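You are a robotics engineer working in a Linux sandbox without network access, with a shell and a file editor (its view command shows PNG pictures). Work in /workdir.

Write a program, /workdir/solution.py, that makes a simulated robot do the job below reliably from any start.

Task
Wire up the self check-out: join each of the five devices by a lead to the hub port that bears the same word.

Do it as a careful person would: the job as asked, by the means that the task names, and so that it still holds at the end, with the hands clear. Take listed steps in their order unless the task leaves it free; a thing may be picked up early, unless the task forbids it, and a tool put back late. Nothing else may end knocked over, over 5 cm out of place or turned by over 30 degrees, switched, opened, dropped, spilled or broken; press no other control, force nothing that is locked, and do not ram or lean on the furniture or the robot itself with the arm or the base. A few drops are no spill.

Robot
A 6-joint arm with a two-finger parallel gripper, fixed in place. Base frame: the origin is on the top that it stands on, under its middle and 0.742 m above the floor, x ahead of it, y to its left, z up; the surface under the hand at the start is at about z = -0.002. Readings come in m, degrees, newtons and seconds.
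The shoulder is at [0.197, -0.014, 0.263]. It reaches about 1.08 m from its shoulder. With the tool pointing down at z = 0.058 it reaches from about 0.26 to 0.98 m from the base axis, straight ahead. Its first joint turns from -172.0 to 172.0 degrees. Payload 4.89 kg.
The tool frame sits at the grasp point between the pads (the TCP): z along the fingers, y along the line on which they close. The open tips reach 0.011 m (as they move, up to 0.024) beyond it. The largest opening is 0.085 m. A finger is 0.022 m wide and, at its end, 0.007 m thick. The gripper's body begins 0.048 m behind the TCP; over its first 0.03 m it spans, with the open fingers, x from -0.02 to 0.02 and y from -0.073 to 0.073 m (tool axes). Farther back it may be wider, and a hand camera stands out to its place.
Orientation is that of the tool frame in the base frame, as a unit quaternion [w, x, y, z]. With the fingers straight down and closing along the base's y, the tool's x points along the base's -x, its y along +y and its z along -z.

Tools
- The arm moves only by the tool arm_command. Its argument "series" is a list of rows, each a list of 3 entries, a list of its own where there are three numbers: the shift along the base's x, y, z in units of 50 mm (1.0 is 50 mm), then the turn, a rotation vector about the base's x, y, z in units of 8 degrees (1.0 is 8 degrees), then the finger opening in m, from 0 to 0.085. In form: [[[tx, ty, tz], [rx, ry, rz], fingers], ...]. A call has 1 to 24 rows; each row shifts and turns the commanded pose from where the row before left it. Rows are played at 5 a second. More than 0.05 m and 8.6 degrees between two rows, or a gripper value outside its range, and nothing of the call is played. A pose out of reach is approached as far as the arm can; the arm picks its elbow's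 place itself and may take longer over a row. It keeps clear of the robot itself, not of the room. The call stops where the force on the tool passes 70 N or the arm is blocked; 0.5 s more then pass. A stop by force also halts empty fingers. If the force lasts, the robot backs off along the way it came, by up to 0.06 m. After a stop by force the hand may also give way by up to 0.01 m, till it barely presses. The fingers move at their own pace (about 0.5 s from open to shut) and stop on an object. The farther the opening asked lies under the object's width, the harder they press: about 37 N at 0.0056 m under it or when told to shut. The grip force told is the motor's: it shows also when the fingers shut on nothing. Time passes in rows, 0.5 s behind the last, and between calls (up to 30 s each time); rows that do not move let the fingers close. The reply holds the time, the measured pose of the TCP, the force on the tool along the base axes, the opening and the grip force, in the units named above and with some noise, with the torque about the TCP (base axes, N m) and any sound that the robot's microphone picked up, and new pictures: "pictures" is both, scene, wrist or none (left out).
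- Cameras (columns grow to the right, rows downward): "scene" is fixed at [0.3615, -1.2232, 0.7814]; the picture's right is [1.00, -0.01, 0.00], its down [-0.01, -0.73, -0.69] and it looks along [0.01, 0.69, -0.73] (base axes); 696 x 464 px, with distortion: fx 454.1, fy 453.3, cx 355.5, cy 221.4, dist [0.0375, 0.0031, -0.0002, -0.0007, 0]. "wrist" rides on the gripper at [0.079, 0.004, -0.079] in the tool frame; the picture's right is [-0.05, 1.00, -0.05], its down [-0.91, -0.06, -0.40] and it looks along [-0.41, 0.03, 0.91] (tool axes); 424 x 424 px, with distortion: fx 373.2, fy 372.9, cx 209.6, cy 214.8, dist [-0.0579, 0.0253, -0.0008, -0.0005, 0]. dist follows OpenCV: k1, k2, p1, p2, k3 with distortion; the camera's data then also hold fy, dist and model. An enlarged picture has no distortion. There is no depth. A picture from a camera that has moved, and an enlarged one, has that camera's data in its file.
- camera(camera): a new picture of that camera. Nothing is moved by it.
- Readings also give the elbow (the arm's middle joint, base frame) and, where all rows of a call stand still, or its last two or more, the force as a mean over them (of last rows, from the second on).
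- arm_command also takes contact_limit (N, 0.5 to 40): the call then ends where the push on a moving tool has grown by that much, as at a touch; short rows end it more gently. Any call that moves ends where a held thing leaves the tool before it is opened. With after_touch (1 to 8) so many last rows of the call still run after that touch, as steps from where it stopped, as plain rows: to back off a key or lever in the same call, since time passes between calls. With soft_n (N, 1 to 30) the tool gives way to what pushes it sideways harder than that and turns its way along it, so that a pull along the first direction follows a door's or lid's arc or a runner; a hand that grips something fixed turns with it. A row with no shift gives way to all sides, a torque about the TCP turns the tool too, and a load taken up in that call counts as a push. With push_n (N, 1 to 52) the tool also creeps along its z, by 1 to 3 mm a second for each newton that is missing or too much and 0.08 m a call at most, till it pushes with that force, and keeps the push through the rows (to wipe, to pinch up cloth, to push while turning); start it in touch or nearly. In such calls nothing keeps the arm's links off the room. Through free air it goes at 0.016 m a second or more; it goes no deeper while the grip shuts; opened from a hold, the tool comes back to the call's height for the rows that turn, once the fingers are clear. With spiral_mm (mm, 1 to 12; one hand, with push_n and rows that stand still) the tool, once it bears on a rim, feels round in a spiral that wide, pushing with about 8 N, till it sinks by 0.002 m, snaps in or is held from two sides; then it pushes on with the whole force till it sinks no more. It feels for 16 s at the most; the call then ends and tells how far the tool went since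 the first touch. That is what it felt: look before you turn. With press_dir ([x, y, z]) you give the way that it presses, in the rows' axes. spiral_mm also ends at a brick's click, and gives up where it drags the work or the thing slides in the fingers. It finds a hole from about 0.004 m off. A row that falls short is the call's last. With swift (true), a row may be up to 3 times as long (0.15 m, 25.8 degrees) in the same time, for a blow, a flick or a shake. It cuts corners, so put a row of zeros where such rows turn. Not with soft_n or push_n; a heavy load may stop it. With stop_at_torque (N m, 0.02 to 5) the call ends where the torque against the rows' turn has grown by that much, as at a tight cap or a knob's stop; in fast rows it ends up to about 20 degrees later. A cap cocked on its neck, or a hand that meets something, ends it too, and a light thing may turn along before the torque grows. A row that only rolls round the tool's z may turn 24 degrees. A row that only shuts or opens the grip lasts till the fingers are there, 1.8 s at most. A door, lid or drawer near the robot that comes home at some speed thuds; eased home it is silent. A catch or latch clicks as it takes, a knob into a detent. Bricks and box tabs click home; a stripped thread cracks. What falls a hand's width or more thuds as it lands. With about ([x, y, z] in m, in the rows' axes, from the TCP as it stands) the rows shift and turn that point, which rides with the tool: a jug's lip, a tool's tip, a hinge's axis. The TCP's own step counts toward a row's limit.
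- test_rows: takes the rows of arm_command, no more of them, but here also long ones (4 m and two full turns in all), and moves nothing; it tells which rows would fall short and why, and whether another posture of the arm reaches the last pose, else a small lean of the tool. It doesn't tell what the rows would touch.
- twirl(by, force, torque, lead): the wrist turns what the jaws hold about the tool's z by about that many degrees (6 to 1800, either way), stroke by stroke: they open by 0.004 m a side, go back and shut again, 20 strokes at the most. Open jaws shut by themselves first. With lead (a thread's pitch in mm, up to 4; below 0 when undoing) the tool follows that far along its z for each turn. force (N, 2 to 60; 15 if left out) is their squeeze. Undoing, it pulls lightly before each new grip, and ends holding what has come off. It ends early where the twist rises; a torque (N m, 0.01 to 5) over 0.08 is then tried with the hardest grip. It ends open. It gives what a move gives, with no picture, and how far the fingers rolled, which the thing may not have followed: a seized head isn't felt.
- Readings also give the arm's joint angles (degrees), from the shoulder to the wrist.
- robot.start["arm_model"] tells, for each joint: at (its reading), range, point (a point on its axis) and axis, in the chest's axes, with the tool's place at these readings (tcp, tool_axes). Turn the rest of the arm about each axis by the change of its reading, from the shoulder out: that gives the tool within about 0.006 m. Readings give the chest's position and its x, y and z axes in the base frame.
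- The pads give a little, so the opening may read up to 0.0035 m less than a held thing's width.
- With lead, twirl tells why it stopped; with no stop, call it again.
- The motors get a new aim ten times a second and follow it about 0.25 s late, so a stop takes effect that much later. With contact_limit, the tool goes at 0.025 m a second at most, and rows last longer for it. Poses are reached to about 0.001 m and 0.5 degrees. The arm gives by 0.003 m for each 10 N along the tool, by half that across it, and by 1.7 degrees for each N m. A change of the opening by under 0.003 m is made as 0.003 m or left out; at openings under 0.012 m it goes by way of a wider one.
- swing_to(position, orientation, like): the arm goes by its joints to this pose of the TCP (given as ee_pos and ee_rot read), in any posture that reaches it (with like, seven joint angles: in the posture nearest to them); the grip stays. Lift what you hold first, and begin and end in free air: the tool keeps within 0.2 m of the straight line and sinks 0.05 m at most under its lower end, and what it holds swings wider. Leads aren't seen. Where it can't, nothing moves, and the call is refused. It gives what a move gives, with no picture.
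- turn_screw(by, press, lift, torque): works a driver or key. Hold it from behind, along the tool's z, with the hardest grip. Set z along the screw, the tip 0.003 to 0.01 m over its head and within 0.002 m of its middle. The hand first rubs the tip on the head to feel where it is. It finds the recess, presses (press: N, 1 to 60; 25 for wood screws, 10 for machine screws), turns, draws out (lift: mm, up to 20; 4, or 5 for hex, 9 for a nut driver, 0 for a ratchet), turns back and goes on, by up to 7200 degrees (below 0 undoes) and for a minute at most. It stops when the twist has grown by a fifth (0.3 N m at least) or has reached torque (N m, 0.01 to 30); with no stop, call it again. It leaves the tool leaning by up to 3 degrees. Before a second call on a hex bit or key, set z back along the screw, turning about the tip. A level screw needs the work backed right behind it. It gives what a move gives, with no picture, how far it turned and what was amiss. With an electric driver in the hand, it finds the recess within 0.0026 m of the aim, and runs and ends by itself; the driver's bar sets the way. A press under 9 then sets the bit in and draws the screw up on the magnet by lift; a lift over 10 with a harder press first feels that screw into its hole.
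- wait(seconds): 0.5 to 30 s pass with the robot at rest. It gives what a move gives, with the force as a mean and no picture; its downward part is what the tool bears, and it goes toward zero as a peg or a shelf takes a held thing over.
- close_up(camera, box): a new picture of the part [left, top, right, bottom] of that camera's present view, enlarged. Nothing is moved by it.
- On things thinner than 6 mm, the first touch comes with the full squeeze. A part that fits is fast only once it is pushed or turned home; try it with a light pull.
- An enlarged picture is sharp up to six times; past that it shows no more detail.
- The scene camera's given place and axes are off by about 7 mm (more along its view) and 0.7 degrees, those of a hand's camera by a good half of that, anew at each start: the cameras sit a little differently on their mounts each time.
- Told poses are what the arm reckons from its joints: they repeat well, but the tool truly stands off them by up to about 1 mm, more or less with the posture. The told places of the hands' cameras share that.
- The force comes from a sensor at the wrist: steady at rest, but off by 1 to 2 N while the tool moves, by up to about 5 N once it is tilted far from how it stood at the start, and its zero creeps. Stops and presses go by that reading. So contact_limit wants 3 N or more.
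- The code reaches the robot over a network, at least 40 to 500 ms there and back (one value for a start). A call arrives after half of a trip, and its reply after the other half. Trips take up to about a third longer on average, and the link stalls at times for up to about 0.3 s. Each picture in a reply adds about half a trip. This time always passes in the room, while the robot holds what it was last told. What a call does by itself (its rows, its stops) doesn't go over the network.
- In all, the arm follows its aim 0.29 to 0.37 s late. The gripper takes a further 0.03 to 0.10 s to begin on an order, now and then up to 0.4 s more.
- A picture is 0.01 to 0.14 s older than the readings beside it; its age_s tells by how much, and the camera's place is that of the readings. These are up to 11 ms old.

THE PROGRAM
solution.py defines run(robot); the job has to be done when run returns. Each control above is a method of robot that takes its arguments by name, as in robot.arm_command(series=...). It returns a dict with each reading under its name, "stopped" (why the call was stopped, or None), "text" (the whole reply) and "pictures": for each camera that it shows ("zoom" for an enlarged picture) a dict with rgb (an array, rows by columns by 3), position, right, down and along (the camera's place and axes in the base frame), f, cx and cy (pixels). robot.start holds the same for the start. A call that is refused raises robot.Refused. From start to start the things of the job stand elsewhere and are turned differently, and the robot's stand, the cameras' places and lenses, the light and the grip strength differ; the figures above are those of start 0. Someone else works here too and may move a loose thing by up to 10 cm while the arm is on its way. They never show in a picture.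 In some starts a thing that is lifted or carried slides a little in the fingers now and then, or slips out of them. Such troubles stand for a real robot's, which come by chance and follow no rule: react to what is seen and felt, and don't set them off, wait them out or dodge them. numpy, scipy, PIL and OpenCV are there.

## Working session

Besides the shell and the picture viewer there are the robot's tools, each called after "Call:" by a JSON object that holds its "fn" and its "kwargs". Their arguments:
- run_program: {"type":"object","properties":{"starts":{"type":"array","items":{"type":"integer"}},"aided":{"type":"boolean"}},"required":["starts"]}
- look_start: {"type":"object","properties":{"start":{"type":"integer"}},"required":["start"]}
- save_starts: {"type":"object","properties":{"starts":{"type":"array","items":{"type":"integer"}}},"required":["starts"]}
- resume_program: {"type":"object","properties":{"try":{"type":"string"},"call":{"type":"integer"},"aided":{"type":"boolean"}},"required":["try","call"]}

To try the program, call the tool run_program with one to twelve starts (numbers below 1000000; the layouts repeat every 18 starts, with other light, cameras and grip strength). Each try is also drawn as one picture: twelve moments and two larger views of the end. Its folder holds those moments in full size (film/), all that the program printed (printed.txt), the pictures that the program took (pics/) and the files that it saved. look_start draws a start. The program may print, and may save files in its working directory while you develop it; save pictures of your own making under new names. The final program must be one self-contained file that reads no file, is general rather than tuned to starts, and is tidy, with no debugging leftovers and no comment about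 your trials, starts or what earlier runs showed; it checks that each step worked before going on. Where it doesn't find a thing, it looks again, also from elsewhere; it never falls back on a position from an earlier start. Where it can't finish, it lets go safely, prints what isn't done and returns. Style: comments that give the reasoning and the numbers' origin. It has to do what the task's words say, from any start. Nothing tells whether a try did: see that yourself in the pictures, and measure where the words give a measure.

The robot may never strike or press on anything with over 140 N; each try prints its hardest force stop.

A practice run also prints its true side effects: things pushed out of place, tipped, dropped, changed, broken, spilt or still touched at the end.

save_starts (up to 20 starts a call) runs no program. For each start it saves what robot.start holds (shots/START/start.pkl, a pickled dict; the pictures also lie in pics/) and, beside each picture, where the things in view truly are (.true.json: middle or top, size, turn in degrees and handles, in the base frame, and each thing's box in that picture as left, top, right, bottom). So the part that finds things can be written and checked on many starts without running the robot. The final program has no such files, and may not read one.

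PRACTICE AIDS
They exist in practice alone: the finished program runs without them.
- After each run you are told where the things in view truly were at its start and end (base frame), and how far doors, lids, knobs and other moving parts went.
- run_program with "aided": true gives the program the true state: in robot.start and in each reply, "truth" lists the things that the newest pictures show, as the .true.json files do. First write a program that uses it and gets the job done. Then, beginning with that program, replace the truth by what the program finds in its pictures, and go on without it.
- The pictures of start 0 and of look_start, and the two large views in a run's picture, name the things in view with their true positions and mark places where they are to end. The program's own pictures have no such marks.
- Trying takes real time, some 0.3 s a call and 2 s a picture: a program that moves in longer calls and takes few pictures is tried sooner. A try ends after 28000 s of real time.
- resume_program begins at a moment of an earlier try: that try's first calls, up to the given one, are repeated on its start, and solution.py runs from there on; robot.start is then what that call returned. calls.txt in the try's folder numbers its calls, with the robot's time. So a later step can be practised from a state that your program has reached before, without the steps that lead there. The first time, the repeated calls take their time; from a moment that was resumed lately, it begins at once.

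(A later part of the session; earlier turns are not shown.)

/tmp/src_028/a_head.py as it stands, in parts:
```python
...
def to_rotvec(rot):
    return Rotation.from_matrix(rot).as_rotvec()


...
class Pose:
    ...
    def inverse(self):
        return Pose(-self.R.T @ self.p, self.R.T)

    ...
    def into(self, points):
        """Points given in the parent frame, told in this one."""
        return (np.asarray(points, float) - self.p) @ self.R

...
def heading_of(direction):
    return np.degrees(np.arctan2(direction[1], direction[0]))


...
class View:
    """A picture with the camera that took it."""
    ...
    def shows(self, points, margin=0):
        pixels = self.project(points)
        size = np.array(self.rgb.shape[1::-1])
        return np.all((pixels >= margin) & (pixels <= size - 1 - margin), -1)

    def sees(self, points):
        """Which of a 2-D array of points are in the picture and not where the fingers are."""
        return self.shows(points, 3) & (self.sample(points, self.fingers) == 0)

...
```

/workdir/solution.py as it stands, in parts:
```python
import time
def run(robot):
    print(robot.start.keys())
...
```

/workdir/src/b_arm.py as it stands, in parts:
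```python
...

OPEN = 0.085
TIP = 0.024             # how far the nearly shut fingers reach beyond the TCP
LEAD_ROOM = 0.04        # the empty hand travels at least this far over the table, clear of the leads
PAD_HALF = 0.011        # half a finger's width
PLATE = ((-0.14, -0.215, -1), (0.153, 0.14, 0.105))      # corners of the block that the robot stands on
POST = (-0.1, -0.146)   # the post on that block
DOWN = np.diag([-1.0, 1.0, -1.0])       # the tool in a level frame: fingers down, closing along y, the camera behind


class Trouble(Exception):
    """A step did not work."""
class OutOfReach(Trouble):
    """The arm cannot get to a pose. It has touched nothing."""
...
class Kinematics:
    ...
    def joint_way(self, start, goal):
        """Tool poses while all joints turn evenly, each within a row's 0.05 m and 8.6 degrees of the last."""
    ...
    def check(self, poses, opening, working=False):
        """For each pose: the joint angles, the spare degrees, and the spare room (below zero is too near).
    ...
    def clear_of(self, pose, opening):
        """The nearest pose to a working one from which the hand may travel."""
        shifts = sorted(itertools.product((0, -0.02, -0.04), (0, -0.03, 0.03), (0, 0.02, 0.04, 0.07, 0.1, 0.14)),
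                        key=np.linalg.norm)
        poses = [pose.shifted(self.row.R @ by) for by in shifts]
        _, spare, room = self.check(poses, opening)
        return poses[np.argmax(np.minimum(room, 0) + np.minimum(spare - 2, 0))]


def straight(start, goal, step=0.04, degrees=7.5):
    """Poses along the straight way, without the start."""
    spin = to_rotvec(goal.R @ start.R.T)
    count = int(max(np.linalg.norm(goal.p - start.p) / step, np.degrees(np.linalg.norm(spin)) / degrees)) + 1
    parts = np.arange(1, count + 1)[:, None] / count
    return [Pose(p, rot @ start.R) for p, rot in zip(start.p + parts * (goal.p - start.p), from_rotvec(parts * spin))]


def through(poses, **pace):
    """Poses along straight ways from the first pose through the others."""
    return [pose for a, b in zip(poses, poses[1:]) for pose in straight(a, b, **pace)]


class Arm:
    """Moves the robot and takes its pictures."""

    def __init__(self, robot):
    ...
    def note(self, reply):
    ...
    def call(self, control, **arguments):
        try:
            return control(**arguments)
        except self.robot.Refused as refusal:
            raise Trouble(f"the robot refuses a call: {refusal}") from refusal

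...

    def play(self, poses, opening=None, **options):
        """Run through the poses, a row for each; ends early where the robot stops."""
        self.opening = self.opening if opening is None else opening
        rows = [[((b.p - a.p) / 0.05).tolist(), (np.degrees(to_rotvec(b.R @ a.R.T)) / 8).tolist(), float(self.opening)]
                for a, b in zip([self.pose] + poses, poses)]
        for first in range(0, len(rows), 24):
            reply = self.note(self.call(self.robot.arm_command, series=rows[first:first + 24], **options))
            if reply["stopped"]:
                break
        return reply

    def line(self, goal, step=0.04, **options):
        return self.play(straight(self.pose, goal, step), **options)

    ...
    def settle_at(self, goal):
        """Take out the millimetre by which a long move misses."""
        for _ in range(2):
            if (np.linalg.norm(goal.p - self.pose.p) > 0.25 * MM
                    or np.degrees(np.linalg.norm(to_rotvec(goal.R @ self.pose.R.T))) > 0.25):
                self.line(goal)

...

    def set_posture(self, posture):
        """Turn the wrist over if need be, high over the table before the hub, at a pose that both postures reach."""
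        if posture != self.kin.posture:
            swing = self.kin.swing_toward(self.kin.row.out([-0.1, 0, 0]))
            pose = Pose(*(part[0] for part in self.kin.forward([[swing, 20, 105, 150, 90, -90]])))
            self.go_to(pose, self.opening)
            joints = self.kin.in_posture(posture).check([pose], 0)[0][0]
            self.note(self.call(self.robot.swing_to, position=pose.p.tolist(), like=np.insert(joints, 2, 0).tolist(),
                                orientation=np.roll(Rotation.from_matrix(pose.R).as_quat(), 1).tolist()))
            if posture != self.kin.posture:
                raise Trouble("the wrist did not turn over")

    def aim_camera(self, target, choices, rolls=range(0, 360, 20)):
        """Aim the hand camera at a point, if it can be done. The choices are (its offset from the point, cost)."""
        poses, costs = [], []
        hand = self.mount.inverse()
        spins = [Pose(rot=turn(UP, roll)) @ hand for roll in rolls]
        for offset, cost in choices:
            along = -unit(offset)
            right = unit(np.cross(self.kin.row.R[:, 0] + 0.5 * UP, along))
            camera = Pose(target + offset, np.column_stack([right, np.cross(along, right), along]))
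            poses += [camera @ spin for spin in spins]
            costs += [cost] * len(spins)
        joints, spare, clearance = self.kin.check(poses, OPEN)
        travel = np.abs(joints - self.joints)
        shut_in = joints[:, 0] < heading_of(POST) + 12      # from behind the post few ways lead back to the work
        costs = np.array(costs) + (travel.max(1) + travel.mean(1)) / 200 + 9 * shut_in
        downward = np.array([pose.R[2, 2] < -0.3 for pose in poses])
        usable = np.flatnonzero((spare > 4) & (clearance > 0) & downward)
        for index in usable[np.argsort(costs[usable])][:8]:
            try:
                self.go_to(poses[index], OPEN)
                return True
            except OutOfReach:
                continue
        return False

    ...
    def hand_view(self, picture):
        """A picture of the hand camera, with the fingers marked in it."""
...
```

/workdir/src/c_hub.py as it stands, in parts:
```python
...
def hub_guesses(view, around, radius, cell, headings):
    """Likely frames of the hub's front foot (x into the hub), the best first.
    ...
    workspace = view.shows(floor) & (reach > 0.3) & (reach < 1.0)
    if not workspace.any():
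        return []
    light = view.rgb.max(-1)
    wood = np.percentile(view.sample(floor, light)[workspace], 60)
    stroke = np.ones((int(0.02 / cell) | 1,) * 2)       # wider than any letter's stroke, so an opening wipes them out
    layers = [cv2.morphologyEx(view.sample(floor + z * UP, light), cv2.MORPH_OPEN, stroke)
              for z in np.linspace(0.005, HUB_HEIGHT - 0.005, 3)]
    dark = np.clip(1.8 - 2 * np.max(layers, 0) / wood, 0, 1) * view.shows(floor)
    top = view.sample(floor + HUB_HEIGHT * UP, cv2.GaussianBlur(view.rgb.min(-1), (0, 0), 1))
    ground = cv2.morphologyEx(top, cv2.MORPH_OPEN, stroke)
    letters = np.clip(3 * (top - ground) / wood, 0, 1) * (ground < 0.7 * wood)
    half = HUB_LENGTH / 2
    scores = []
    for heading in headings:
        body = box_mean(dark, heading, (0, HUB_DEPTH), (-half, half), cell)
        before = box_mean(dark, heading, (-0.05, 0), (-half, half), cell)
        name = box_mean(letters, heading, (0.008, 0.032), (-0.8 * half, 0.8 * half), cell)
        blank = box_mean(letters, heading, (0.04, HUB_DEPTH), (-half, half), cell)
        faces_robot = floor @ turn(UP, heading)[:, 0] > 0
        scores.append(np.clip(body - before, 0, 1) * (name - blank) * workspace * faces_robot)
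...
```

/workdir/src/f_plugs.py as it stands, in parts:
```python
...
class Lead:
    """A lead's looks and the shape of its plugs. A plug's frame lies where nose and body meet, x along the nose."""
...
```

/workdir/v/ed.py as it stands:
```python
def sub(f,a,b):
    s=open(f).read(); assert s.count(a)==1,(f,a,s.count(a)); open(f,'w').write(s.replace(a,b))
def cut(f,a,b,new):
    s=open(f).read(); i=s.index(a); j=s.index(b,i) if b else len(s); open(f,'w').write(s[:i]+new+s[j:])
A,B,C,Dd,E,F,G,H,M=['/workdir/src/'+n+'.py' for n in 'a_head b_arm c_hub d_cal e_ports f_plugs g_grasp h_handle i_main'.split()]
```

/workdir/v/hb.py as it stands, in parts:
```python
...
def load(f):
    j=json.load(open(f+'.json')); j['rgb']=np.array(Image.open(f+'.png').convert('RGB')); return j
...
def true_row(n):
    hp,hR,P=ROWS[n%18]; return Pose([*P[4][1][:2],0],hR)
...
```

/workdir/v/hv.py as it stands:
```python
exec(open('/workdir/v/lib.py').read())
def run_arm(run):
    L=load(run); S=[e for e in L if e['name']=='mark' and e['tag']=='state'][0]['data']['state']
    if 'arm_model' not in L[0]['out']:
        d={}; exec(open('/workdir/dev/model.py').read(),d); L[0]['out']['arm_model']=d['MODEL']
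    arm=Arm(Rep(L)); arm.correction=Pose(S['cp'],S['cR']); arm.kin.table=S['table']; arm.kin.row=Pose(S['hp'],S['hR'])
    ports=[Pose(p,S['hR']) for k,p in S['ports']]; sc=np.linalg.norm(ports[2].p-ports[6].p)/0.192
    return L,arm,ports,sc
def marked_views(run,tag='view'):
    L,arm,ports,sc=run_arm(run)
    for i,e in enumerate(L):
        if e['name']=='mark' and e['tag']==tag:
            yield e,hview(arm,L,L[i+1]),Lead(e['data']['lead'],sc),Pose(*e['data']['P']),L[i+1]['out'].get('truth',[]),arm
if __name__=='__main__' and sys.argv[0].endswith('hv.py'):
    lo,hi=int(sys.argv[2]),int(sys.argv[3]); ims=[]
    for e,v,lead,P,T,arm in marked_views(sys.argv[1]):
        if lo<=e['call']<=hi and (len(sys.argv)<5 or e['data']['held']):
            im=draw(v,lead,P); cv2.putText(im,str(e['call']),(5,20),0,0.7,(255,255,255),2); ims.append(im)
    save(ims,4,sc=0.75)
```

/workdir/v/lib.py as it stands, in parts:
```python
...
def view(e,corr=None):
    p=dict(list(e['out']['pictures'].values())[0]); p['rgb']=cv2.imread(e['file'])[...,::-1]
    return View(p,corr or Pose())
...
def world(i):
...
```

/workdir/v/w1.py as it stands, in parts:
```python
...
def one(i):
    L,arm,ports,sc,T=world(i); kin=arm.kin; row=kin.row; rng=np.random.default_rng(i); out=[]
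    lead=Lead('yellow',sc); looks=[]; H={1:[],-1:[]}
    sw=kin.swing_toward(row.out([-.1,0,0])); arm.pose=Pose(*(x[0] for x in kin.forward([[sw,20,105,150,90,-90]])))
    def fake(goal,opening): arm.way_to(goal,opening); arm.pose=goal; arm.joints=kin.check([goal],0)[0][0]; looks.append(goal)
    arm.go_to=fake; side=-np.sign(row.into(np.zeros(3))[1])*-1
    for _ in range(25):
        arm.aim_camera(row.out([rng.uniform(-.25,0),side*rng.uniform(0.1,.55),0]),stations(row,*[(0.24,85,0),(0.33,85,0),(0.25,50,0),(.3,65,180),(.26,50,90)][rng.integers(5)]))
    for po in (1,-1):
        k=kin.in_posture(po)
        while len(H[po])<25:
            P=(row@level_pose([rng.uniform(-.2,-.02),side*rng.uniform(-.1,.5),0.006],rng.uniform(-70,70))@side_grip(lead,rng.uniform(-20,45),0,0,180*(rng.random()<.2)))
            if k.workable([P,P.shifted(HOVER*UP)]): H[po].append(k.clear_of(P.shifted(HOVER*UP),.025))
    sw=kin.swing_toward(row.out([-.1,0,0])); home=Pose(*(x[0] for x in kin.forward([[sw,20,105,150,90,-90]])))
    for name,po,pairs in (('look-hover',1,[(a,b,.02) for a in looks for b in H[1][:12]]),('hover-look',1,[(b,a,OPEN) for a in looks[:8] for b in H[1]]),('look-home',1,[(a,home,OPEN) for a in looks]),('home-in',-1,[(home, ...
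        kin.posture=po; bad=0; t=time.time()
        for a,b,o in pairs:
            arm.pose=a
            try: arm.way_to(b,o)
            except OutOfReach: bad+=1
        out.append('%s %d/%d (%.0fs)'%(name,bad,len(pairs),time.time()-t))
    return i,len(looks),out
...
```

```bash
cd /workdir && export OMP_NUM_THREADS=1 && python3 - <<'EOF'
exec(open('v/ed.py').read())
sub(B,'''OPEN = 0.085
''','''OPEN = 0.085
MOST_ROWS = 24          # in one call
''')
sub(B,'''POST = (-0.1, -0.146)   # the post on that block
''','''POST = (-0.1, -0.146)   # the post on that block
BY_POST = -100          # from this angle of the first joint on, the forearm is near the post; 12 more, and it is behind
''')
sub(B,'''joints[:, 0] < heading_of(POST) + 12      # from behind the post few ways lead back to the work''','''joints[:, 0] < BY_POST - 12       # from there few ways lead back to the work''')
cut(B,'    def play(self, poses, opening=None, **options):','    def line(self','''    def miss(self, pose):
        """How far the tool is from a pose: in mm or in degrees, whichever is more."""
        left = self.pose.inverse() @ pose
        return max(np.linalg.norm(left.p) / MM, np.degrees(np.linalg.norm(to_rotvec(left.R))))

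    def rows(self, poses, opening):
        return [[((b.p - a.p) / 0.05).tolist(), (np.degrees(to_rotvec(b.R @ a.R.T)) / 8).tolist(), float(opening)]
                for a, b in zip([self.pose] + poses, poses)]

    def play(self, poses, opening=None, **options):
        """Run through the poses, a row for each. Rows are steps, so none may follow a stop or a row that fell short."""
        self.opening = self.opening if opening is None else opening
        rows = self.rows(poses, self.opening)
        for part in (slice(first, first + MOST_ROWS) for first in range(0, len(rows), MOST_ROWS)):
            reply = self.note(self.call(self.robot.arm_command, series=rows[part], **options))
            if reply["stopped"] or self.miss(poses[part][-1]) > 6:
                break
        return reply

''')
cut(B,'''            if (np.linalg.norm(goal.p - self.pose.p) > 0.25 * MM''','    def set_posture','''            if self.miss(goal) > 0.25:
                self.line(goal)

    def reaches(self, way, opening):
        """Does the robot find that it can follow a way? A long one is tested in longer rows."""
        poses = way[::-1 - len(way) // MOST_ROWS][::-1]
        return "short by" not in self.call(self.robot.test_rows, series=self.rows(poses, opening))["text"]

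    def way_to(self, goal, opening):
        """A clear way for the empty hand: of the first few, one that the robot passes too, if there is one."""
        doubtful = []
        for way in itertools.islice(self.kin.ways(self.pose, goal, opening), 6):
            if self.reaches(way, opening):
                return way
            doubtful.append(way)
        if not doubtful:
            raise OutOfReach("no clear way")
        return doubtful[0]

    def go_to(self, goal, opening):
        """Travel with the empty hand. Out of tight places and into them it goes straight and slowly."""
        wider = max(opening, self.opening)
        start, end = self.kin.clear_of(self.pose, wider), self.kin.clear_of(goal, opening)
        if np.any(start.p != self.pose.p):
            self.line(start, 0.02)
        way = self.way_to(end, opening) + [end]         # the row that stands still lets the arm come to rest
        if np.any(end.p != goal.p):
            way += straight(end, goal, 0.015) + [goal]
        if self.play(way, opening)["stopped"]:
            raise Trouble("the arm met something on its way")
        if self.miss(goal) > 6:
            raise OutOfReach("the arm fell short")

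''')
sub(B,'''        return poses[np.argmax(np.minimum(room, 0) + np.minimum(spare - 2, 0))]
''','''        return poses[np.argmax(np.minimum(room, 0) + np.minimum(spare - 2, 0))]

    def ways(self, start, goal, opening):
        """Clear ways by the joints, the shortest first: direct, then with shoulder and elbow raised, or off the post.

        They should have about as much room as their ends. Failing that, they may use 7 mm of the least margin, 8 mm.
        """
        ends, _, at_ends = self.check([start, goal], opening)
        lifts = ((0, 0), (4, 0), (4, 8), (12, 0), (0, 20), (12, 15), (-10, 35), (25, 10), (10, 40))
        for least, (shoulder, elbow) in itertools.product((np.clip(at_ends.min() - 0.003, -0.007, 0), -0.007), lifts):
            raised = ends - [0, shoulder, elbow, shoulder + elbow, 0, 0]
            routes = [[raised.mean(0)]] + [raised] * (shoulder + elbow > 0)
            if raised[:, 0].min() < BY_POST:
                routes.append(np.maximum(raised, [BY_POST] + [-np.inf] * 5))
            for stops in ([ends[0], *route, ends[1]] for route in routes):
                way = [pose for pair in zip(stops, stops[1:]) for pose in self.joint_way(*pair)]
                if self.check(way, opening)[2].min() > least:
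                    yield way
''')
s=open('v/w1.py').read()
s=s.replace("    lead=Lead(","    arm.reaches=lambda *a:True\n    lead=Lead(")
open('v/w1.py','w').write(s)
EOF
awk 'length>120 {print FILENAME": "FNR}' src/*.py; time python3 v/w1.py; ls -t v/*.py | head -8; cat v/h4.py
```

```text
3 25 ['look-hover 0/300 (1s)', 'hover-look 0/200 (1s)', 'look-home 0/25 (0s)', 'home-in 0/25 (0s)', 'in-home 0/25 (0s)']
9 25 ['look-hover 0/300 (2s)', 'hover-look 0/200 (2s)', 'look-home 0/25 (0s)', 'home-in 0/25 (0s)', 'in-home 0/25 (0s)']
6 25 ['look-hover 0/300 (1s)', 'hover-look 0/200 (1s)', 'look-home 0/25 (0s)', 'home-in 0/25 (0s)', 'in-home 0/25 (0s)']
13 25 ['look-hover 0/300 (1s)', 'hover-look 0/200 (1s)', 'look-home 0/25 (0s)', 'home-in 0/25 (0s)', 'in-home 0/25 (0s)']
12 25 ['look-hover 0/300 (2s)', 'hover-look 0/200 (1s)', 'look-home 0/25 (0s)', 'home-in 0/25 (0s)', 'in-home 0/25 (0s)']
15 25 ['look-hover 0/300 (1s)', 'hover-look 0/200 (1s)', 'look-home 0/25 (0s)', 'home-in 0/25 (0s)', 'in-home 0/25 (0s)']
v/w1.py
v/w4.py
v/w3.py
v/w2.py
v/h4.py
v/h3.py
v/al.py
v/un.py
exec(open('/workdir/v/hb.py').read())
ims=[]
for n in map(int,sys.argv[1:]):
    f=(glob.glob('runs/0*start%d/pics/000_scene.json'%n)+glob.glob('shots/%d/pics/000_scene.json'%n))[0][:-5]; view=View(load(f)); row=true_row(n); cell=0.005
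    span=np.arange(-0.5,0.5,cell); floor=grid(row,span[:140],span); light=view.rgb.max(-1)
    reach=np.linalg.norm(floor,axis=-1); wood=np.percentile(view.sample(floor,light)[view.shows(floor)&(reach>.3)&(reach<1)],60)
    stroke=np.ones((5,5)); layers=[cv2.morphologyEx(view.sample(floor+z*UP,light),cv2.MORPH_OPEN,stroke) for z in np.linspace(0.005,0.065,3)]
    dark=np.clip(1.8-2*np.max(layers,0)/wood,0,1)*view.shows(floor)
    top=view.sample(floor+HUB_HEIGHT*UP,cv2.GaussianBlur(view.rgb.min(-1),(0,0),1)); ground=cv2.morphologyEx(top,cv2.MORPH_OPEN,stroke)
    letters=np.clip(3*(top-ground)/wood,0,1)*(ground<0.7*wood)
    h=0.13; S=np.clip(box_mean(dark,0,(0,.1),(-h,h),cell)-box_mean(dark,0,(-.05,0),(-h,h),cell),0,1); N=box_mean(letters,0,(.008,.032),(-.8*h,.8*h),cell)-box_mean(letters,0,(.04,.1),(-h,h),cell)
    at=np.unravel_index((S*N).argmax(),S.shape); print(n,wood,at,S[at],N[at],row.p,floor[at]@row.R[:,0])
    ims.append(np.hstack([view.sample(floor+0.07*UP)]+[np.dstack([255*x]*3) for x in (dark,letters)]))
Image.fromarray(cv2.resize(np.vstack(ims).astype(np.uint8),None,fx=2,fy=2)).save('v/a.png')
real	0m26.952s
user	0m47.421s
sys	0m2.336s
```

```bash
cd /workdir && cat v/hb.py; cat v/h3.py
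```

```text
import sys,json,glob; sys.path.insert(0,'/workdir')
exec(''.join(open(f).read() for f in sorted(glob.glob('/workdir/src/*.py'))))
from PIL import Image
np.set_printoptions(suppress=True,precision=3,linewidth=200)
def load(f):
    j=json.load(open(f+'.json')); j['rgb']=np.array(Image.open(f+'.png').convert('RGB')); return j
def draw(v,g,im,col):
    c=np.array([(x,y,z) for x in (0,HUB_DEPTH) for y in (-HUB_LENGTH/2,HUB_LENGTH/2) for z in (0,HUB_HEIGHT)])
    P=v.project(g.out(c)).astype(int)
    for a in range(8):
        for b in (1,2,4):
            if a&b==0: cv2.line(im,tuple(P[a].tolist()),tuple(P[a|b].tolist()),col,1)
import pickle,os
if os.path.exists('/workdir/v/rows.pkl'): ROWS=pickle.load(open('/workdir/v/rows.pkl','rb'))
else:
    ROWS={}
    for f in sorted(glob.glob('/workdir/runs/*/log.pkl'))[::-1]:
        k=int(f.split('start')[1].split('/')[0].split('_')[0])%18
        if k in ROWS: continue
        for e in pickle.load(open(f,'rb')):
            if e['name']=='mark' and e['tag']=='state': S=e['data']['state']; ROWS[k]=(S['hp'],S['hR'],S['ports']); break
    pickle.dump(ROWS,open('/workdir/v/rows.pkl','wb'))
def true_row(n):
    hp,hR,P=ROWS[n%18]; return Pose([*P[4][1][:2],0],hR)
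def err(n,g):
    D=true_row(n).inverse()@g; return [round(D.p[0]*1000),round(D.p[1]*1000),round(heading_of(D.R[:,0]),1)]
exec(open('/workdir/v/hb.py').read())
from multiprocessing import Pool
if len(sys.argv)>1: exec(open(sys.argv[1]).read())
C={}
for f in sorted(glob.glob('runs/0*/pics/000_scene.json')+glob.glob('shots/*/pics/000_scene.json')):
    n=int(f.split('/')[1].split('start')[-1].split('_')[0]); j=json.load(open(f.replace('scene','wrist'))) if os.path.exists(f.replace('scene','wrist')) else None
    if j and n not in C: C[n]=f[:-5]
def one(n):
    v=View(load(C[n])); w=View(load(C[n].replace('scene','wrist')))
    tcp=w.pose.p+[0.079*np.sign(w.pose.R[0,2]),0,0] if 0 else w.pose.p+0.079*unit(w.pose.R[:,2]*[1,1,0])
    G=hub_guesses(v,tcp*[1,1,0],0.6,0.005,np.arange(0,360,4)); E=[err(n,g) for g in G]
    ok=[k for k,e in enumerate(E) if np.hypot(*e[:2])<60 and abs(e[2])<20]
    return n,ok[0] if ok else 9,E
if __name__=='__main__' and 'h3' in sys.argv[0]:
  with Pool(2) as p: R=p.map(one,sorted(C))
  print(len(R),np.bincount([r[1] for r in R])); print(np.percentile(np.abs([r[2][0] for r in R if r[1]==0]),(50,95,100),0))
  for r in R:
    if r[1]: print(r[0],r[0]%18,r[1:])
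```

```bash
cd /workdir && export OMP_NUM_THREADS=1 && python3 - <<'EOF'
s=open('v/h5.py').read()
s=s[:s.index('T=np.array')].replace("E[0],tcp","[(e,round(s,2)) for e,(g,s) in zip(E,G)],tcp,around")+'''
for r in R:
    if r[1]<0.21 or r[2]>0.7*r[1]: print(r[0],r[0]%18,C[r[0]][:18],str(r[3]).replace('np.float64',''),true_row(r[0]).into(r[5]))
'''
open('v/h6.py','w').write(s)
EOF
python3 v/h6.py
```

```text
7 7 runs/005_start7/pi [([-64, 41, (-1.5)], 0.2), ([-65, -149, (-1.5)], 0.08), ([-64, 191, (-1.5)], 0.06)] [-0.115 -0.136  0.   ]
29 11 runs/021_start29/p [([-47, -39, (-1.4)], 0.19), ([-48, 111, (-1.4)], 0.07), ([-559, 99, (174.6)], 0.04)] [-0.04   0.041  0.   ]
30 12 runs/021_start30/p [([-48, -63, (1.0)], 0.16), ([-10, 86, (1.0)], 0.09), ([-43, 233, (-23.0)], 0.05)] [0.038 0.253 0.   ]
34 16 runs/021_start34/p [([-16, -3, (1.7)], 0.17), ([-19, 147, (1.7)], 0.09), ([-410, -836, (-2.3)], 0.06)] [ 0.068 -0.291  0.   ]
51 15 runs/023_start51/p [([-78, -32, (-1.6)], 0.22), ([-73, 119, (-1.6)], 0.09), ([-73, -185, (2.4)], 0.05)] [0.195 0.266 0.   ]
54 0 runs/023_start54/p [([-41, -18, (-0.2)], 0.2), ([-44, 136, (-0.2)], 0.07), ([-545, 137, (179.8)], 0.06)] [-0.212  0.137  0.   ]
108 0 runs/024_start108/ [([-39, -28, (-0.2)], 0.2), ([-81, -173, (-4.2)], 0.07), ([-63, 120, (19.8)], 0.07)] [0.075 0.264 0.   ]
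121 13 runs/024_start121/ [([-47, 30, (-1.5)], 0.14), ([-40, -121, (6.5)], 0.07), ([-50, 181, (-1.5)], 0.06)] [-0.058 -0.169  0.   ]
123 15 runs/024_start123/ [([-43, -24, (2.4)], 0.19), ([-8, 123, (6.4)], 0.08), ([-37, -293, (-49.6)], 0.03)] [-0.099  0.123  0.   ]
124 16 runs/024_start124/ [([-104, -10, (25.7)], 0.12), ([-68, 137, (-2.3)], 0.08), ([-75, -158, (1.7)], 0.03)] [-0.134 -0.204  0.   ]
135 9 runs/030_start135/ [([-61, -42, (-1.0)], 0.16), ([-49, 108, (19.0)], 0.06), ([-28, -382, (-1.0)], 0.06)] [0.163 0.214 0.   ]
1809 9 runs/033_start1809 [([-12, -16, (-1.0)], 0.2), ([-40, 135, (19.0)], 0.07), ([-55, -160, (-5.0)], 0.06)] [0.061 0.158 0.   ]
3602 2 runs/031_start3602 [([-89, 48, (0.1)], 0.26), ([-85, 199, (0.1)], 0.09), ([-89, -138, (0.1)], 0.09)] [-0.02  -0.171  0.   ]
5413 13 runs/031_start5413 [([3, 7, (2.5)], 0.24), ([-187, -749, (30.5)], 0.22), ([1, 159, (2.5)], 0.11)] [-0.02  -0.173  0.   ]
500005 1 shots/500005/pics/ [([-53, -40, (0.8)], 0.21), ([-88, 218, (-31.2)], 0.08), ([-54, -192, (0.8)], 0.06)] [-0.167 -0.023  0.   ]
500011 7 shots/500011/pics/ [([-29, 19, (2.5)], 0.18), ([-35, 170, (2.5)], 0.09), ([-18, -132, (6.5)], 0.08)] [-0.    -0.243  0.   ]
500012 8 shots/500012/pics/ [([-58, -24, (-0.1)], 0.21), ([-27, 124, (3.9)], 0.09), ([-54, -175, (3.9)], 0.06)] [0.148 0.257 0.   ]
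500013 9 shots/500013/pics/ [([-35, -20, (-1.0)], 0.16), ([-179, 883, (-1.0)], 0.11), ([-87, 161, (-25.0)], 0.08)] [0.175 0.282 0.   ]
500016 12 shots/500016/pics/ [([-33, 3, (1.0)], 0.17), ([-30, 153, (1.0)], 0.11), ([-22, 303, (-7.0)], 0.07)] [0.018 0.21  0.   ]
500019 15 shots/500019/pics/ [([-38, -26, (-1.6)], 0.21), ([-33, 125, (-1.6)], 0.09), ([104, -324, (-145.6)], 0.05)] [0.17  0.218 0.   ]
```

```bash
cd /workdir && export OMP_NUM_THREADS=1 && python3 - <<'EOF'
s=open('v/h5.py').read()
s=s[:s.index('C={}')]+'''
J=[]
for d in sorted(glob.glob('runs/03[013]_start*')):
    n=int(d.split('start')[1]); fs=sorted(glob.glob(d+'/pics/0[0-4]?_wrist.json'))
    J+=[(n,f[:-5]) for f in (fs[1:4] if n!=7214 else fs[1:])]
def one(a):
    n,f=a; w=View(load(f)); row=true_row(n)
    G=hub_guesses(w,row.out([-.1,0,0]),0.6,0.005,np.arange(0,360,4)); E=[err(n,g) for g,s in G]
    ok=[abs(e[0])<60 and abs(e[1])<200 and abs(e[2])<25 for e in E]
    return n,f[-9:-6],round(max([s for (g,s),o in zip(G,ok) if o],default=0),2),round(max([s for (g,s),o in zip(G,ok) if not o],default=0),2)
with Pool(2) as p: R=p.map(one,J)
for sel in (lambda r:r[1]=='001' and r[0]!=7214, lambda r:r[1]!='001' and r[0]!=7214):
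    T=np.array([r[2:] for r in R if sel(r)]); print(len(T),np.sort(T[:,0])[:12],np.sort(T[:,1])[-12:])
print([r[1:] for r in R if r[0]==7214])
'''
open('v/h7.py','w').write(s)
EOF
python3 v/h7.py
```

```text
34 [0. 0. 0. 0. 0. 0. 0. 0. 0. 0. 0. 0.] [0.3  0.32 0.35 0.35 0.35 0.36 0.36 0.36 0.4  0.4  0.41 0.43]
68 [0.37 0.38 0.41 0.41 0.42 0.43 0.44 0.44 0.44 0.45 0.45 0.46] [0.31 0.31 0.33 0.33 0.33 0.34 0.34 0.34 0.34 0.35 0.36 0.36]
[('001', 0.36, 0.25), ('007', 0, 0.11), ('009', 0, 0.07), ('010', 0, 0.07), ('013', 0, 0.13), ('026', 0, 0.06), ('030', 0.22, 0.07), ('033', 0.38, 0), ('036', 0, 0.05), ('041', 0, 0.2), ('043', 0.52, 0.2), ('001', 0.36, 0.25), ('024', 0, 0.11), ('027', 0, 0.07), ('028', 0, 0.07), ('031', 0, 0.13), ('033', 0, 0.13), ('036', 0.19, 0.11), ('038', 0.53, 0), ('041', 0.44, 0.24), ('043', 0.6, 0.17)]
```

```bash
cd /workdir && export OMP_NUM_THREADS=1 && python3 - <<'EOF'
s=open('v/h7.py').read()
s=s[:s.index('for sel in')].replace("default=0),2)\nwith","default=0),2),[(e,round(s,2)) for e,(g,s) in zip(E,G)]\nwith")+'''
for r in R:
    if r[3]>(0.1 if r[1]=='001' else 0.335): print(str(r).replace('np.float64',''))
'''
open('v/h8.py','w').write(s)
EOF
python3 v/h8.py
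```

```text
(126, '001', 0.39, 0.13, [([-8, 1, (-4.2)], 0.39), ([-5, 153, (-0.2)], 0.21), ([163, 363, (-72.2)], 0.13)])
(129, '001', 0.42, 0.26, [([-6, -9, (-0.8)], 0.42), ([31, 252, (-20.8)], 0.26), ([158, 148, (139.2)], 0.18)])
(131, '001', 0, 0.25, [([-178, 177, (144.6)], 0.25), ([-224, 410, (-3.4)], 0.18), ([-677, 134, (128.6)], 0.11)])
(132, '001', 0.05, 0.29, [([-442, 124, (56.5)], 0.29), ([-75, 285, (0.5)], 0.09), ([-25, -12, (0.5)], 0.05)])
(133, '001', 0.23, 0.36, [([133, 201, (134.5)], 0.36), ([-501, 235, (34.5)], 0.26), ([2, 24, (-1.5)], 0.23)])
(134, '001', 0.51, 0.43, [([-10, 4, (-0.1)], 0.51), ([92, 367, (-56.1)], 0.43), ([54, -227, (31.9)], 0.28)])
(134, '004', 0.55, 0.34, [([-5, 3, (-0.1)], 0.55), ([128, 314, (-36.1)], 0.34), ([-14, 154, (3.9)], 0.16)])
(134, '007', 0.56, 0.34, [([-5, 3, (-0.1)], 0.56), ([122, 370, (-28.1)], 0.34), ([269, -172, (43.9)], 0.19)])
(135, '001', 0, 0.23, [([414, 501, (-49.0)], 0.23), ([439, -60, (51.0)], 0.19), ([351, 62, (27.0)], 0.04)])
(136, '001', 0.56, 0.36, [([-5, -1, (1.7)], 0.56), ([-365, 32, (41.7)], 0.36), ([-9, 149, (1.7)], 0.24)])
(137, '001', 0, 0.15, [([389, 568, (50.6)], 0.15), ([1, 228, (-1.4)], 0.06), ([331, 49, (54.6)], 0.03)])
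(138, '001', 0.43, 0.41, [([0, 0, (1.0)], 0.43), ([-58, 238, (-51.0)], 0.41), ([116, -272, (-107.0)], 0.41)])
(138, '006', 0.51, 0.36, [([0, 0, (1.0)], 0.51), ([169, 256, (-51.0)], 0.36), ([-2, 150, (1.0)], 0.22)])
(138, '008', 0.51, 0.35, [([0, 5, (1.0)], 0.51), ([180, 286, (-47.0)], 0.35), ([-17, 156, (9.0)], 0.23)])
(143, '001', 0, 0.12, [([-249, 271, (139.8)], 0.12), ([-547, 386, (175.8)], 0.03), ([-543, 236, (179.8)], 0.03)])
(10816, '001', 0, 0.16, [([56, 339, (141.7)], 0.16), ([42, 24, (137.7)], 0.07), ([-439, 422, (177.7)], 0.07)])
(180008, '001', 0, 0.4, [([356, 72, (47.9)], 0.4), ([296, 553, (-48.1)], 0.08), ([254, 185, (35.9)], 0.08)])
(180008, '007', 0.52, 0.34, [([-10, 4, (-0.1)], 0.52), ([149, 323, (-52.1)], 0.34), ([274, -167, (-100.1)], 0.18)])
(18003, '001', 0, 0.21, [([-268, 233, (159.2)], 0.21), ([-328, 424, (-0.8)], 0.1), ([-172, 348, (151.2)], 0.04)])
(1801, '001', 0, 0.32, [([-274, 79, (-43.2)], 0.32), ([104, -272, (-99.2)], 0.08), ([-30, -450, (-107.2)], 0.07)])
(36006, '001', 0, 0.13, [([-769, 251, (156.5)], 0.13), ([-355, 368, (8.5)], 0.08), ([-636, 177, (80.5)], 0.03)])
(3602, '001', 0, 0.22, [([-623, 286, (44.1)], 0.22), ([-507, 188, (56.1)], 0.03), ([-515, 403, (-175.9)], 0.02)])
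(54010, '001', 0.07, 0.12, [([-12, -356, (-6.3)], 0.12), ([-21, -135, (1.7)], 0.07), ([129, -151, (121.7)], 0.04)])
(5413, '001', 0, 0.23, [([-557, 114, (46.5)], 0.23), ([-65, 202, (6.5)], 0.11), ([-72, 50, (-9.5)], 0.08)])
(72009, '001', 0.39, 0.35, [([0, 3, (-1.0)], 0.39), ([348, -93, (47.0)], 0.35), ([347, 372, (-57.0)], 0.24)])
(7214, '001', 0.36, 0.25, [([5, 3, (0.5)], 0.36), ([-175, 170, (-55.5)], 0.25), ([1, -147, (-3.5)], 0.08)])
(90000, '001', 0.31, 0.13, [([-7, 5, (-0.2)], 0.31), ([-203, -428, (11.8)], 0.13), ([-104, 149, (-68.2)], 0.1)])
(9015, '001', 0.41, 0.35, [([-3, 4, (2.4)], 0.41), ([347, -116, (42.4)], 0.35), ([2, 155, (-5.6)], 0.11)])
(13511, '001', 0, 0.17, [([-411, -22, (-49.4)], 0.17), ([-390, -418, (-101.4)], 0.07), ([-561, -249, (178.6)], 0.06)])
(15317, '001', 0.45, 0.4, [([0, -2, (-0.2)], 0.45), ([-412, 75, (39.8)], 0.4), ([172, 109, (139.8)], 0.32)])
(18003, '001', 0, 0.21, [([-268, 233, (159.2)], 0.21), ([-328, 424, (-0.8)], 0.1), ([-172, 348, (151.2)], 0.04)])
(1809, '001', 0.54, 0.3, [([-10, 8, (3.0)], 0.54), ([197, 360, (-53.0)], 0.3), ([-17, 159, (3.0)], 0.23)])
(2712, '001', 0.49, 0.23, [([-5, 0, (1.0)], 0.49), ([-7, 150, (1.0)], 0.23), ([400, 274, (-63.0)], 0.23)])
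(4513, '001', 0.59, 0.21, [([1, 0, (2.5)], 0.59), ([217, -94, (122.5)], 0.21), ([-1, -152, (-1.5)], 0.12)])
(6315, '001', 0.43, 0.36, [([-3, 4, (-1.6)], 0.43), ([84, 218, (-65.6)], 0.36), ([7, -358, (18.4)], 0.18)])
(72009, '001', 0.39, 0.35, [([0, 3, (-1.0)], 0.39), ([348, -93, (47.0)], 0.35), ([347, 372, (-57.0)], 0.24)])
(7214, '001', 0.36, 0.25, [([5, 3, (0.5)], 0.36), ([-175, 170, (-55.5)], 0.25), ([1, -147, (-3.5)], 0.08)])
(8105, '001', 0.59, 0.28, [([-5, -1, (0.6)], 0.59), ([-296, 126, (40.6)], 0.28), ([-12, 149, (4.6)], 0.22)])
(9909, '001', 0.48, 0.26, [([-5, -2, (-1.0)], 0.48), ([228, 169, (-53.0)], 0.26), ([2, -152, (7.0)], 0.14)])
(9909, '005', 0.53, 0.36, [([-5, -2, (-1.0)], 0.53), ([170, 290, (-49.0)], 0.36), ([-2, 148, (-1.0)], 0.21)])
(9909, '008', 0.54, 0.34, [([-5, -2, (-1.0)], 0.54), ([170, 285, (-49.0)], 0.34), ([-2, 148, (-1.0)], 0.23)])
```

```bash
cd /workdir && export OMP_NUM_THREADS=1 && python3 - <<'EOF'
exec(open('v/ed.py').read())
sub(C,"""    letters = np.clip(3 * (top - ground) / wood, 0, 1) * (ground < 0.7 * wood)
""","""    letters = np.clip(3 * (top - ground) / wood, 0, 1) * (ground < 0.7 * wood) * view.sees(floor + HUB_HEIGHT * UP)
""")
sub(C,"0, 1) * view.shows(floor)\n","0, 1) * view.sees(floor)\n")
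s=open('v/h8.py').read()
s=s.replace("J=[]\n","""J=[]
ld=load; exec(open('v/lib.py').read().split('\\n',2)[2]); L,arm,*_=world(0); load=ld
def hv(f):
    p=load(f); arm.pose=View(p).told@arm.told_mount.inverse(); arm.width=OPEN; return arm.hand_view(p)
""").replace("w=View(load(f))","w=hv(f)").replace("(0.1 if r[1]=='001' else 0.335)","0.14")+"print(np.sort([r[2] for r in R if r[1]!='001' and r[0]!=7214])[:10],np.sort([r[2] for r in R if r[1]=='001']))\n"
open('v/h8.py','w').write("import time\n"+s)
EOF
python3 v/h8.py
```

```text
(129, '001', 0.43, 0.26, [([-7, -4, (-0.8)], 0.43), ([30, 257, (-20.8)], 0.26), ([153, 147, (139.2)], 0.11)])
(136, '007', 0.41, 0.23, [([-15, 4, (1.7)], 0.41), ([-29, 240, (9.7)], 0.23), ([-21, -145, (-6.3)], 0.12)])
(18003, '001', 0, 0.21, [([-261, 270, (163.2)], 0.21), ([-315, 129, (155.2)], 0.05), ([-327, 419, (3.2)], 0.02)])
(18003, '007', 0.47, 0.15, [([-24, 3, (-0.8)], 0.47), ([-34, 154, (7.2)], 0.25), ([144, 252, (143.2)], 0.15)])
(90000, '004', 0.59, 0.26, [([-6, 10, (-0.2)], 0.59), ([34, -136, (31.8)], 0.26), ([-14, 160, (-0.2)], 0.17)])
(90000, '007', 0.6, 0.2, [([-6, 10, (-0.2)], 0.6), ([-19, 162, (7.8)], 0.24), ([34, -136, (31.8)], 0.2)])
(18003, '001', 0, 0.21, [([-261, 270, (163.2)], 0.21), ([-315, 129, (155.2)], 0.05), ([-327, 419, (3.2)], 0.02)])
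(18003, '008', 0.47, 0.15, [([-24, 3, (-0.8)], 0.47), ([-34, 154, (7.2)], 0.25), ([144, 252, (143.2)], 0.15)])
(7214, '043', 0.6, 0.17, [([5, -1, (0.5)], 0.6), ([4, 149, (0.5)], 0.24), ([185, -98, (-139.5)], 0.17)])
(9909, '008', 0.5, 0.19, [([0, 3, (-1.0)], 0.5), ([3, 153, (-1.0)], 0.21), ([32, -147, (27.0)], 0.19)])
[0.36 0.37 0.4  0.41 0.41 0.41 0.42 0.43 0.44 0.45] [0.   0.   0.   0.   0.   0.   0.   0.   0.   0.   0.   0.   0.   0.03 0.04 0.05 0.07 0.19 0.26 0.26 0.29 0.3  0.32 0.32 0.32 0.35 0.43 0.43 0.44 0.44 0.47 0.49 0.54 0.56 0.56 0.58]
```

```bash
cd /workdir && export OMP_NUM_THREADS=1 && python3 - <<'EOF'
exec(open('v/ed.py').read())
sub(C,"0, 1) * view.sees(floor)\n","0, 1) * view.shows(floor)\n")
open('v/h8.py','a').write("print(np.percentile([r[4][0][0] for r in R if r[1]!='001' and r[0]!=7214],(0,10,50,90,100),0))\n")
EOF
python3 v/h8.py
```

```text
(129, '001', 0.43, 0.26, [([-7, -4, (-0.8)], 0.43), ([30, 257, (-20.8)], 0.26), ([157, 153, (139.2)], 0.14)])
(136, '007', 0.41, 0.23, [([-15, 4, (1.7)], 0.41), ([-29, 240, (9.7)], 0.23), ([-21, -145, (-6.3)], 0.12)])
(138, '001', 0.43, 0.22, [([5, 0, (1.0)], 0.43), ([27, -247, (-107.0)], 0.22), ([-115, -194, (-107.0)], 0.06)])
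(18003, '001', 0, 0.21, [([-263, 255, (159.2)], 0.21), ([-323, 117, (151.2)], 0.03), ([-326, 394, (7.2)], 0.03)])
(18003, '007', 0.47, 0.16, [([-24, 3, (-0.8)], 0.47), ([-34, 154, (7.2)], 0.25), ([144, 252, (143.2)], 0.16)])
(90000, '004', 0.59, 0.26, [([-6, 10, (-0.2)], 0.59), ([34, -136, (31.8)], 0.26), ([-14, 160, (-0.2)], 0.17)])
(90000, '007', 0.6, 0.22, [([-6, 10, (-0.2)], 0.6), ([-19, 162, (7.8)], 0.24), ([34, -136, (31.8)], 0.22)])
(15317, '001', 0.47, 0.16, [([0, -2, (-0.2)], 0.47), ([-5, 148, (3.8)], 0.21), ([143, 58, (135.8)], 0.16)])
(18003, '001', 0, 0.21, [([-263, 255, (159.2)], 0.21), ([-323, 117, (151.2)], 0.03), ([-326, 394, (7.2)], 0.03)])
(18003, '008', 0.47, 0.15, [([-24, 3, (-0.8)], 0.47), ([-34, 154, (7.2)], 0.25), ([144, 252, (143.2)], 0.15)])
(7214, '043', 0.6, 0.21, [([5, -1, (0.5)], 0.6), ([4, 149, (0.5)], 0.24), ([185, -98, (-139.5)], 0.21)])
(9909, '005', 0.5, 0.15, [([0, -2, (-1.0)], 0.5), ([-2, 148, (-1.0)], 0.21), ([42, -148, (27.0)], 0.15)])
(9909, '008', 0.5, 0.2, [([0, 3, (-1.0)], 0.5), ([3, 153, (-1.0)], 0.21), ([32, -147, (27.0)], 0.2)])
[0.36 0.37 0.4  0.41 0.41 0.41 0.42 0.43 0.44 0.45] [0.   0.   0.   0.   0.   0.   0.   0.   0.   0.   0.   0.   0.   0.03 0.05 0.06 0.08 0.23 0.26 0.26 0.3  0.32 0.32 0.33 0.33 0.35 0.43 0.43 0.44 0.44 0.47 0.49 0.54 0.56 0.56 0.58]
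[[-24.   -6.   -4.1]
 [-15.   -2.   -1.6]
 [ -5.    3.   -0.2]
 [  0.3   8.    1.7]
 [  5.   10.    3. ]]
```

```bash
cd /workdir && export OMP_NUM_THREADS=1 && sed 's/w=hv(f)/w=View(load(f))/' v/h8.py > v/h9.py && python3 v/h9.py | tail -6 | cut -c1-120; cp runs/033_start18003/pics/008_wrist.png v/a.png
```

```text
[0.37 0.38 0.41 0.41 0.42 0.43 0.44 0.44 0.44 0.45] [0.   0.   0.   0.   0.   0.   0.   0.   0.   0.   0.   0.   0.   0.
[[-22.   -11.    -4.2 ]
 [-15.    -6.3   -1.53]
 [ -5.    -1.    -0.2 ]
 [  0.     5.     1.7 ]
 [  2.     8.     3.  ]]
```

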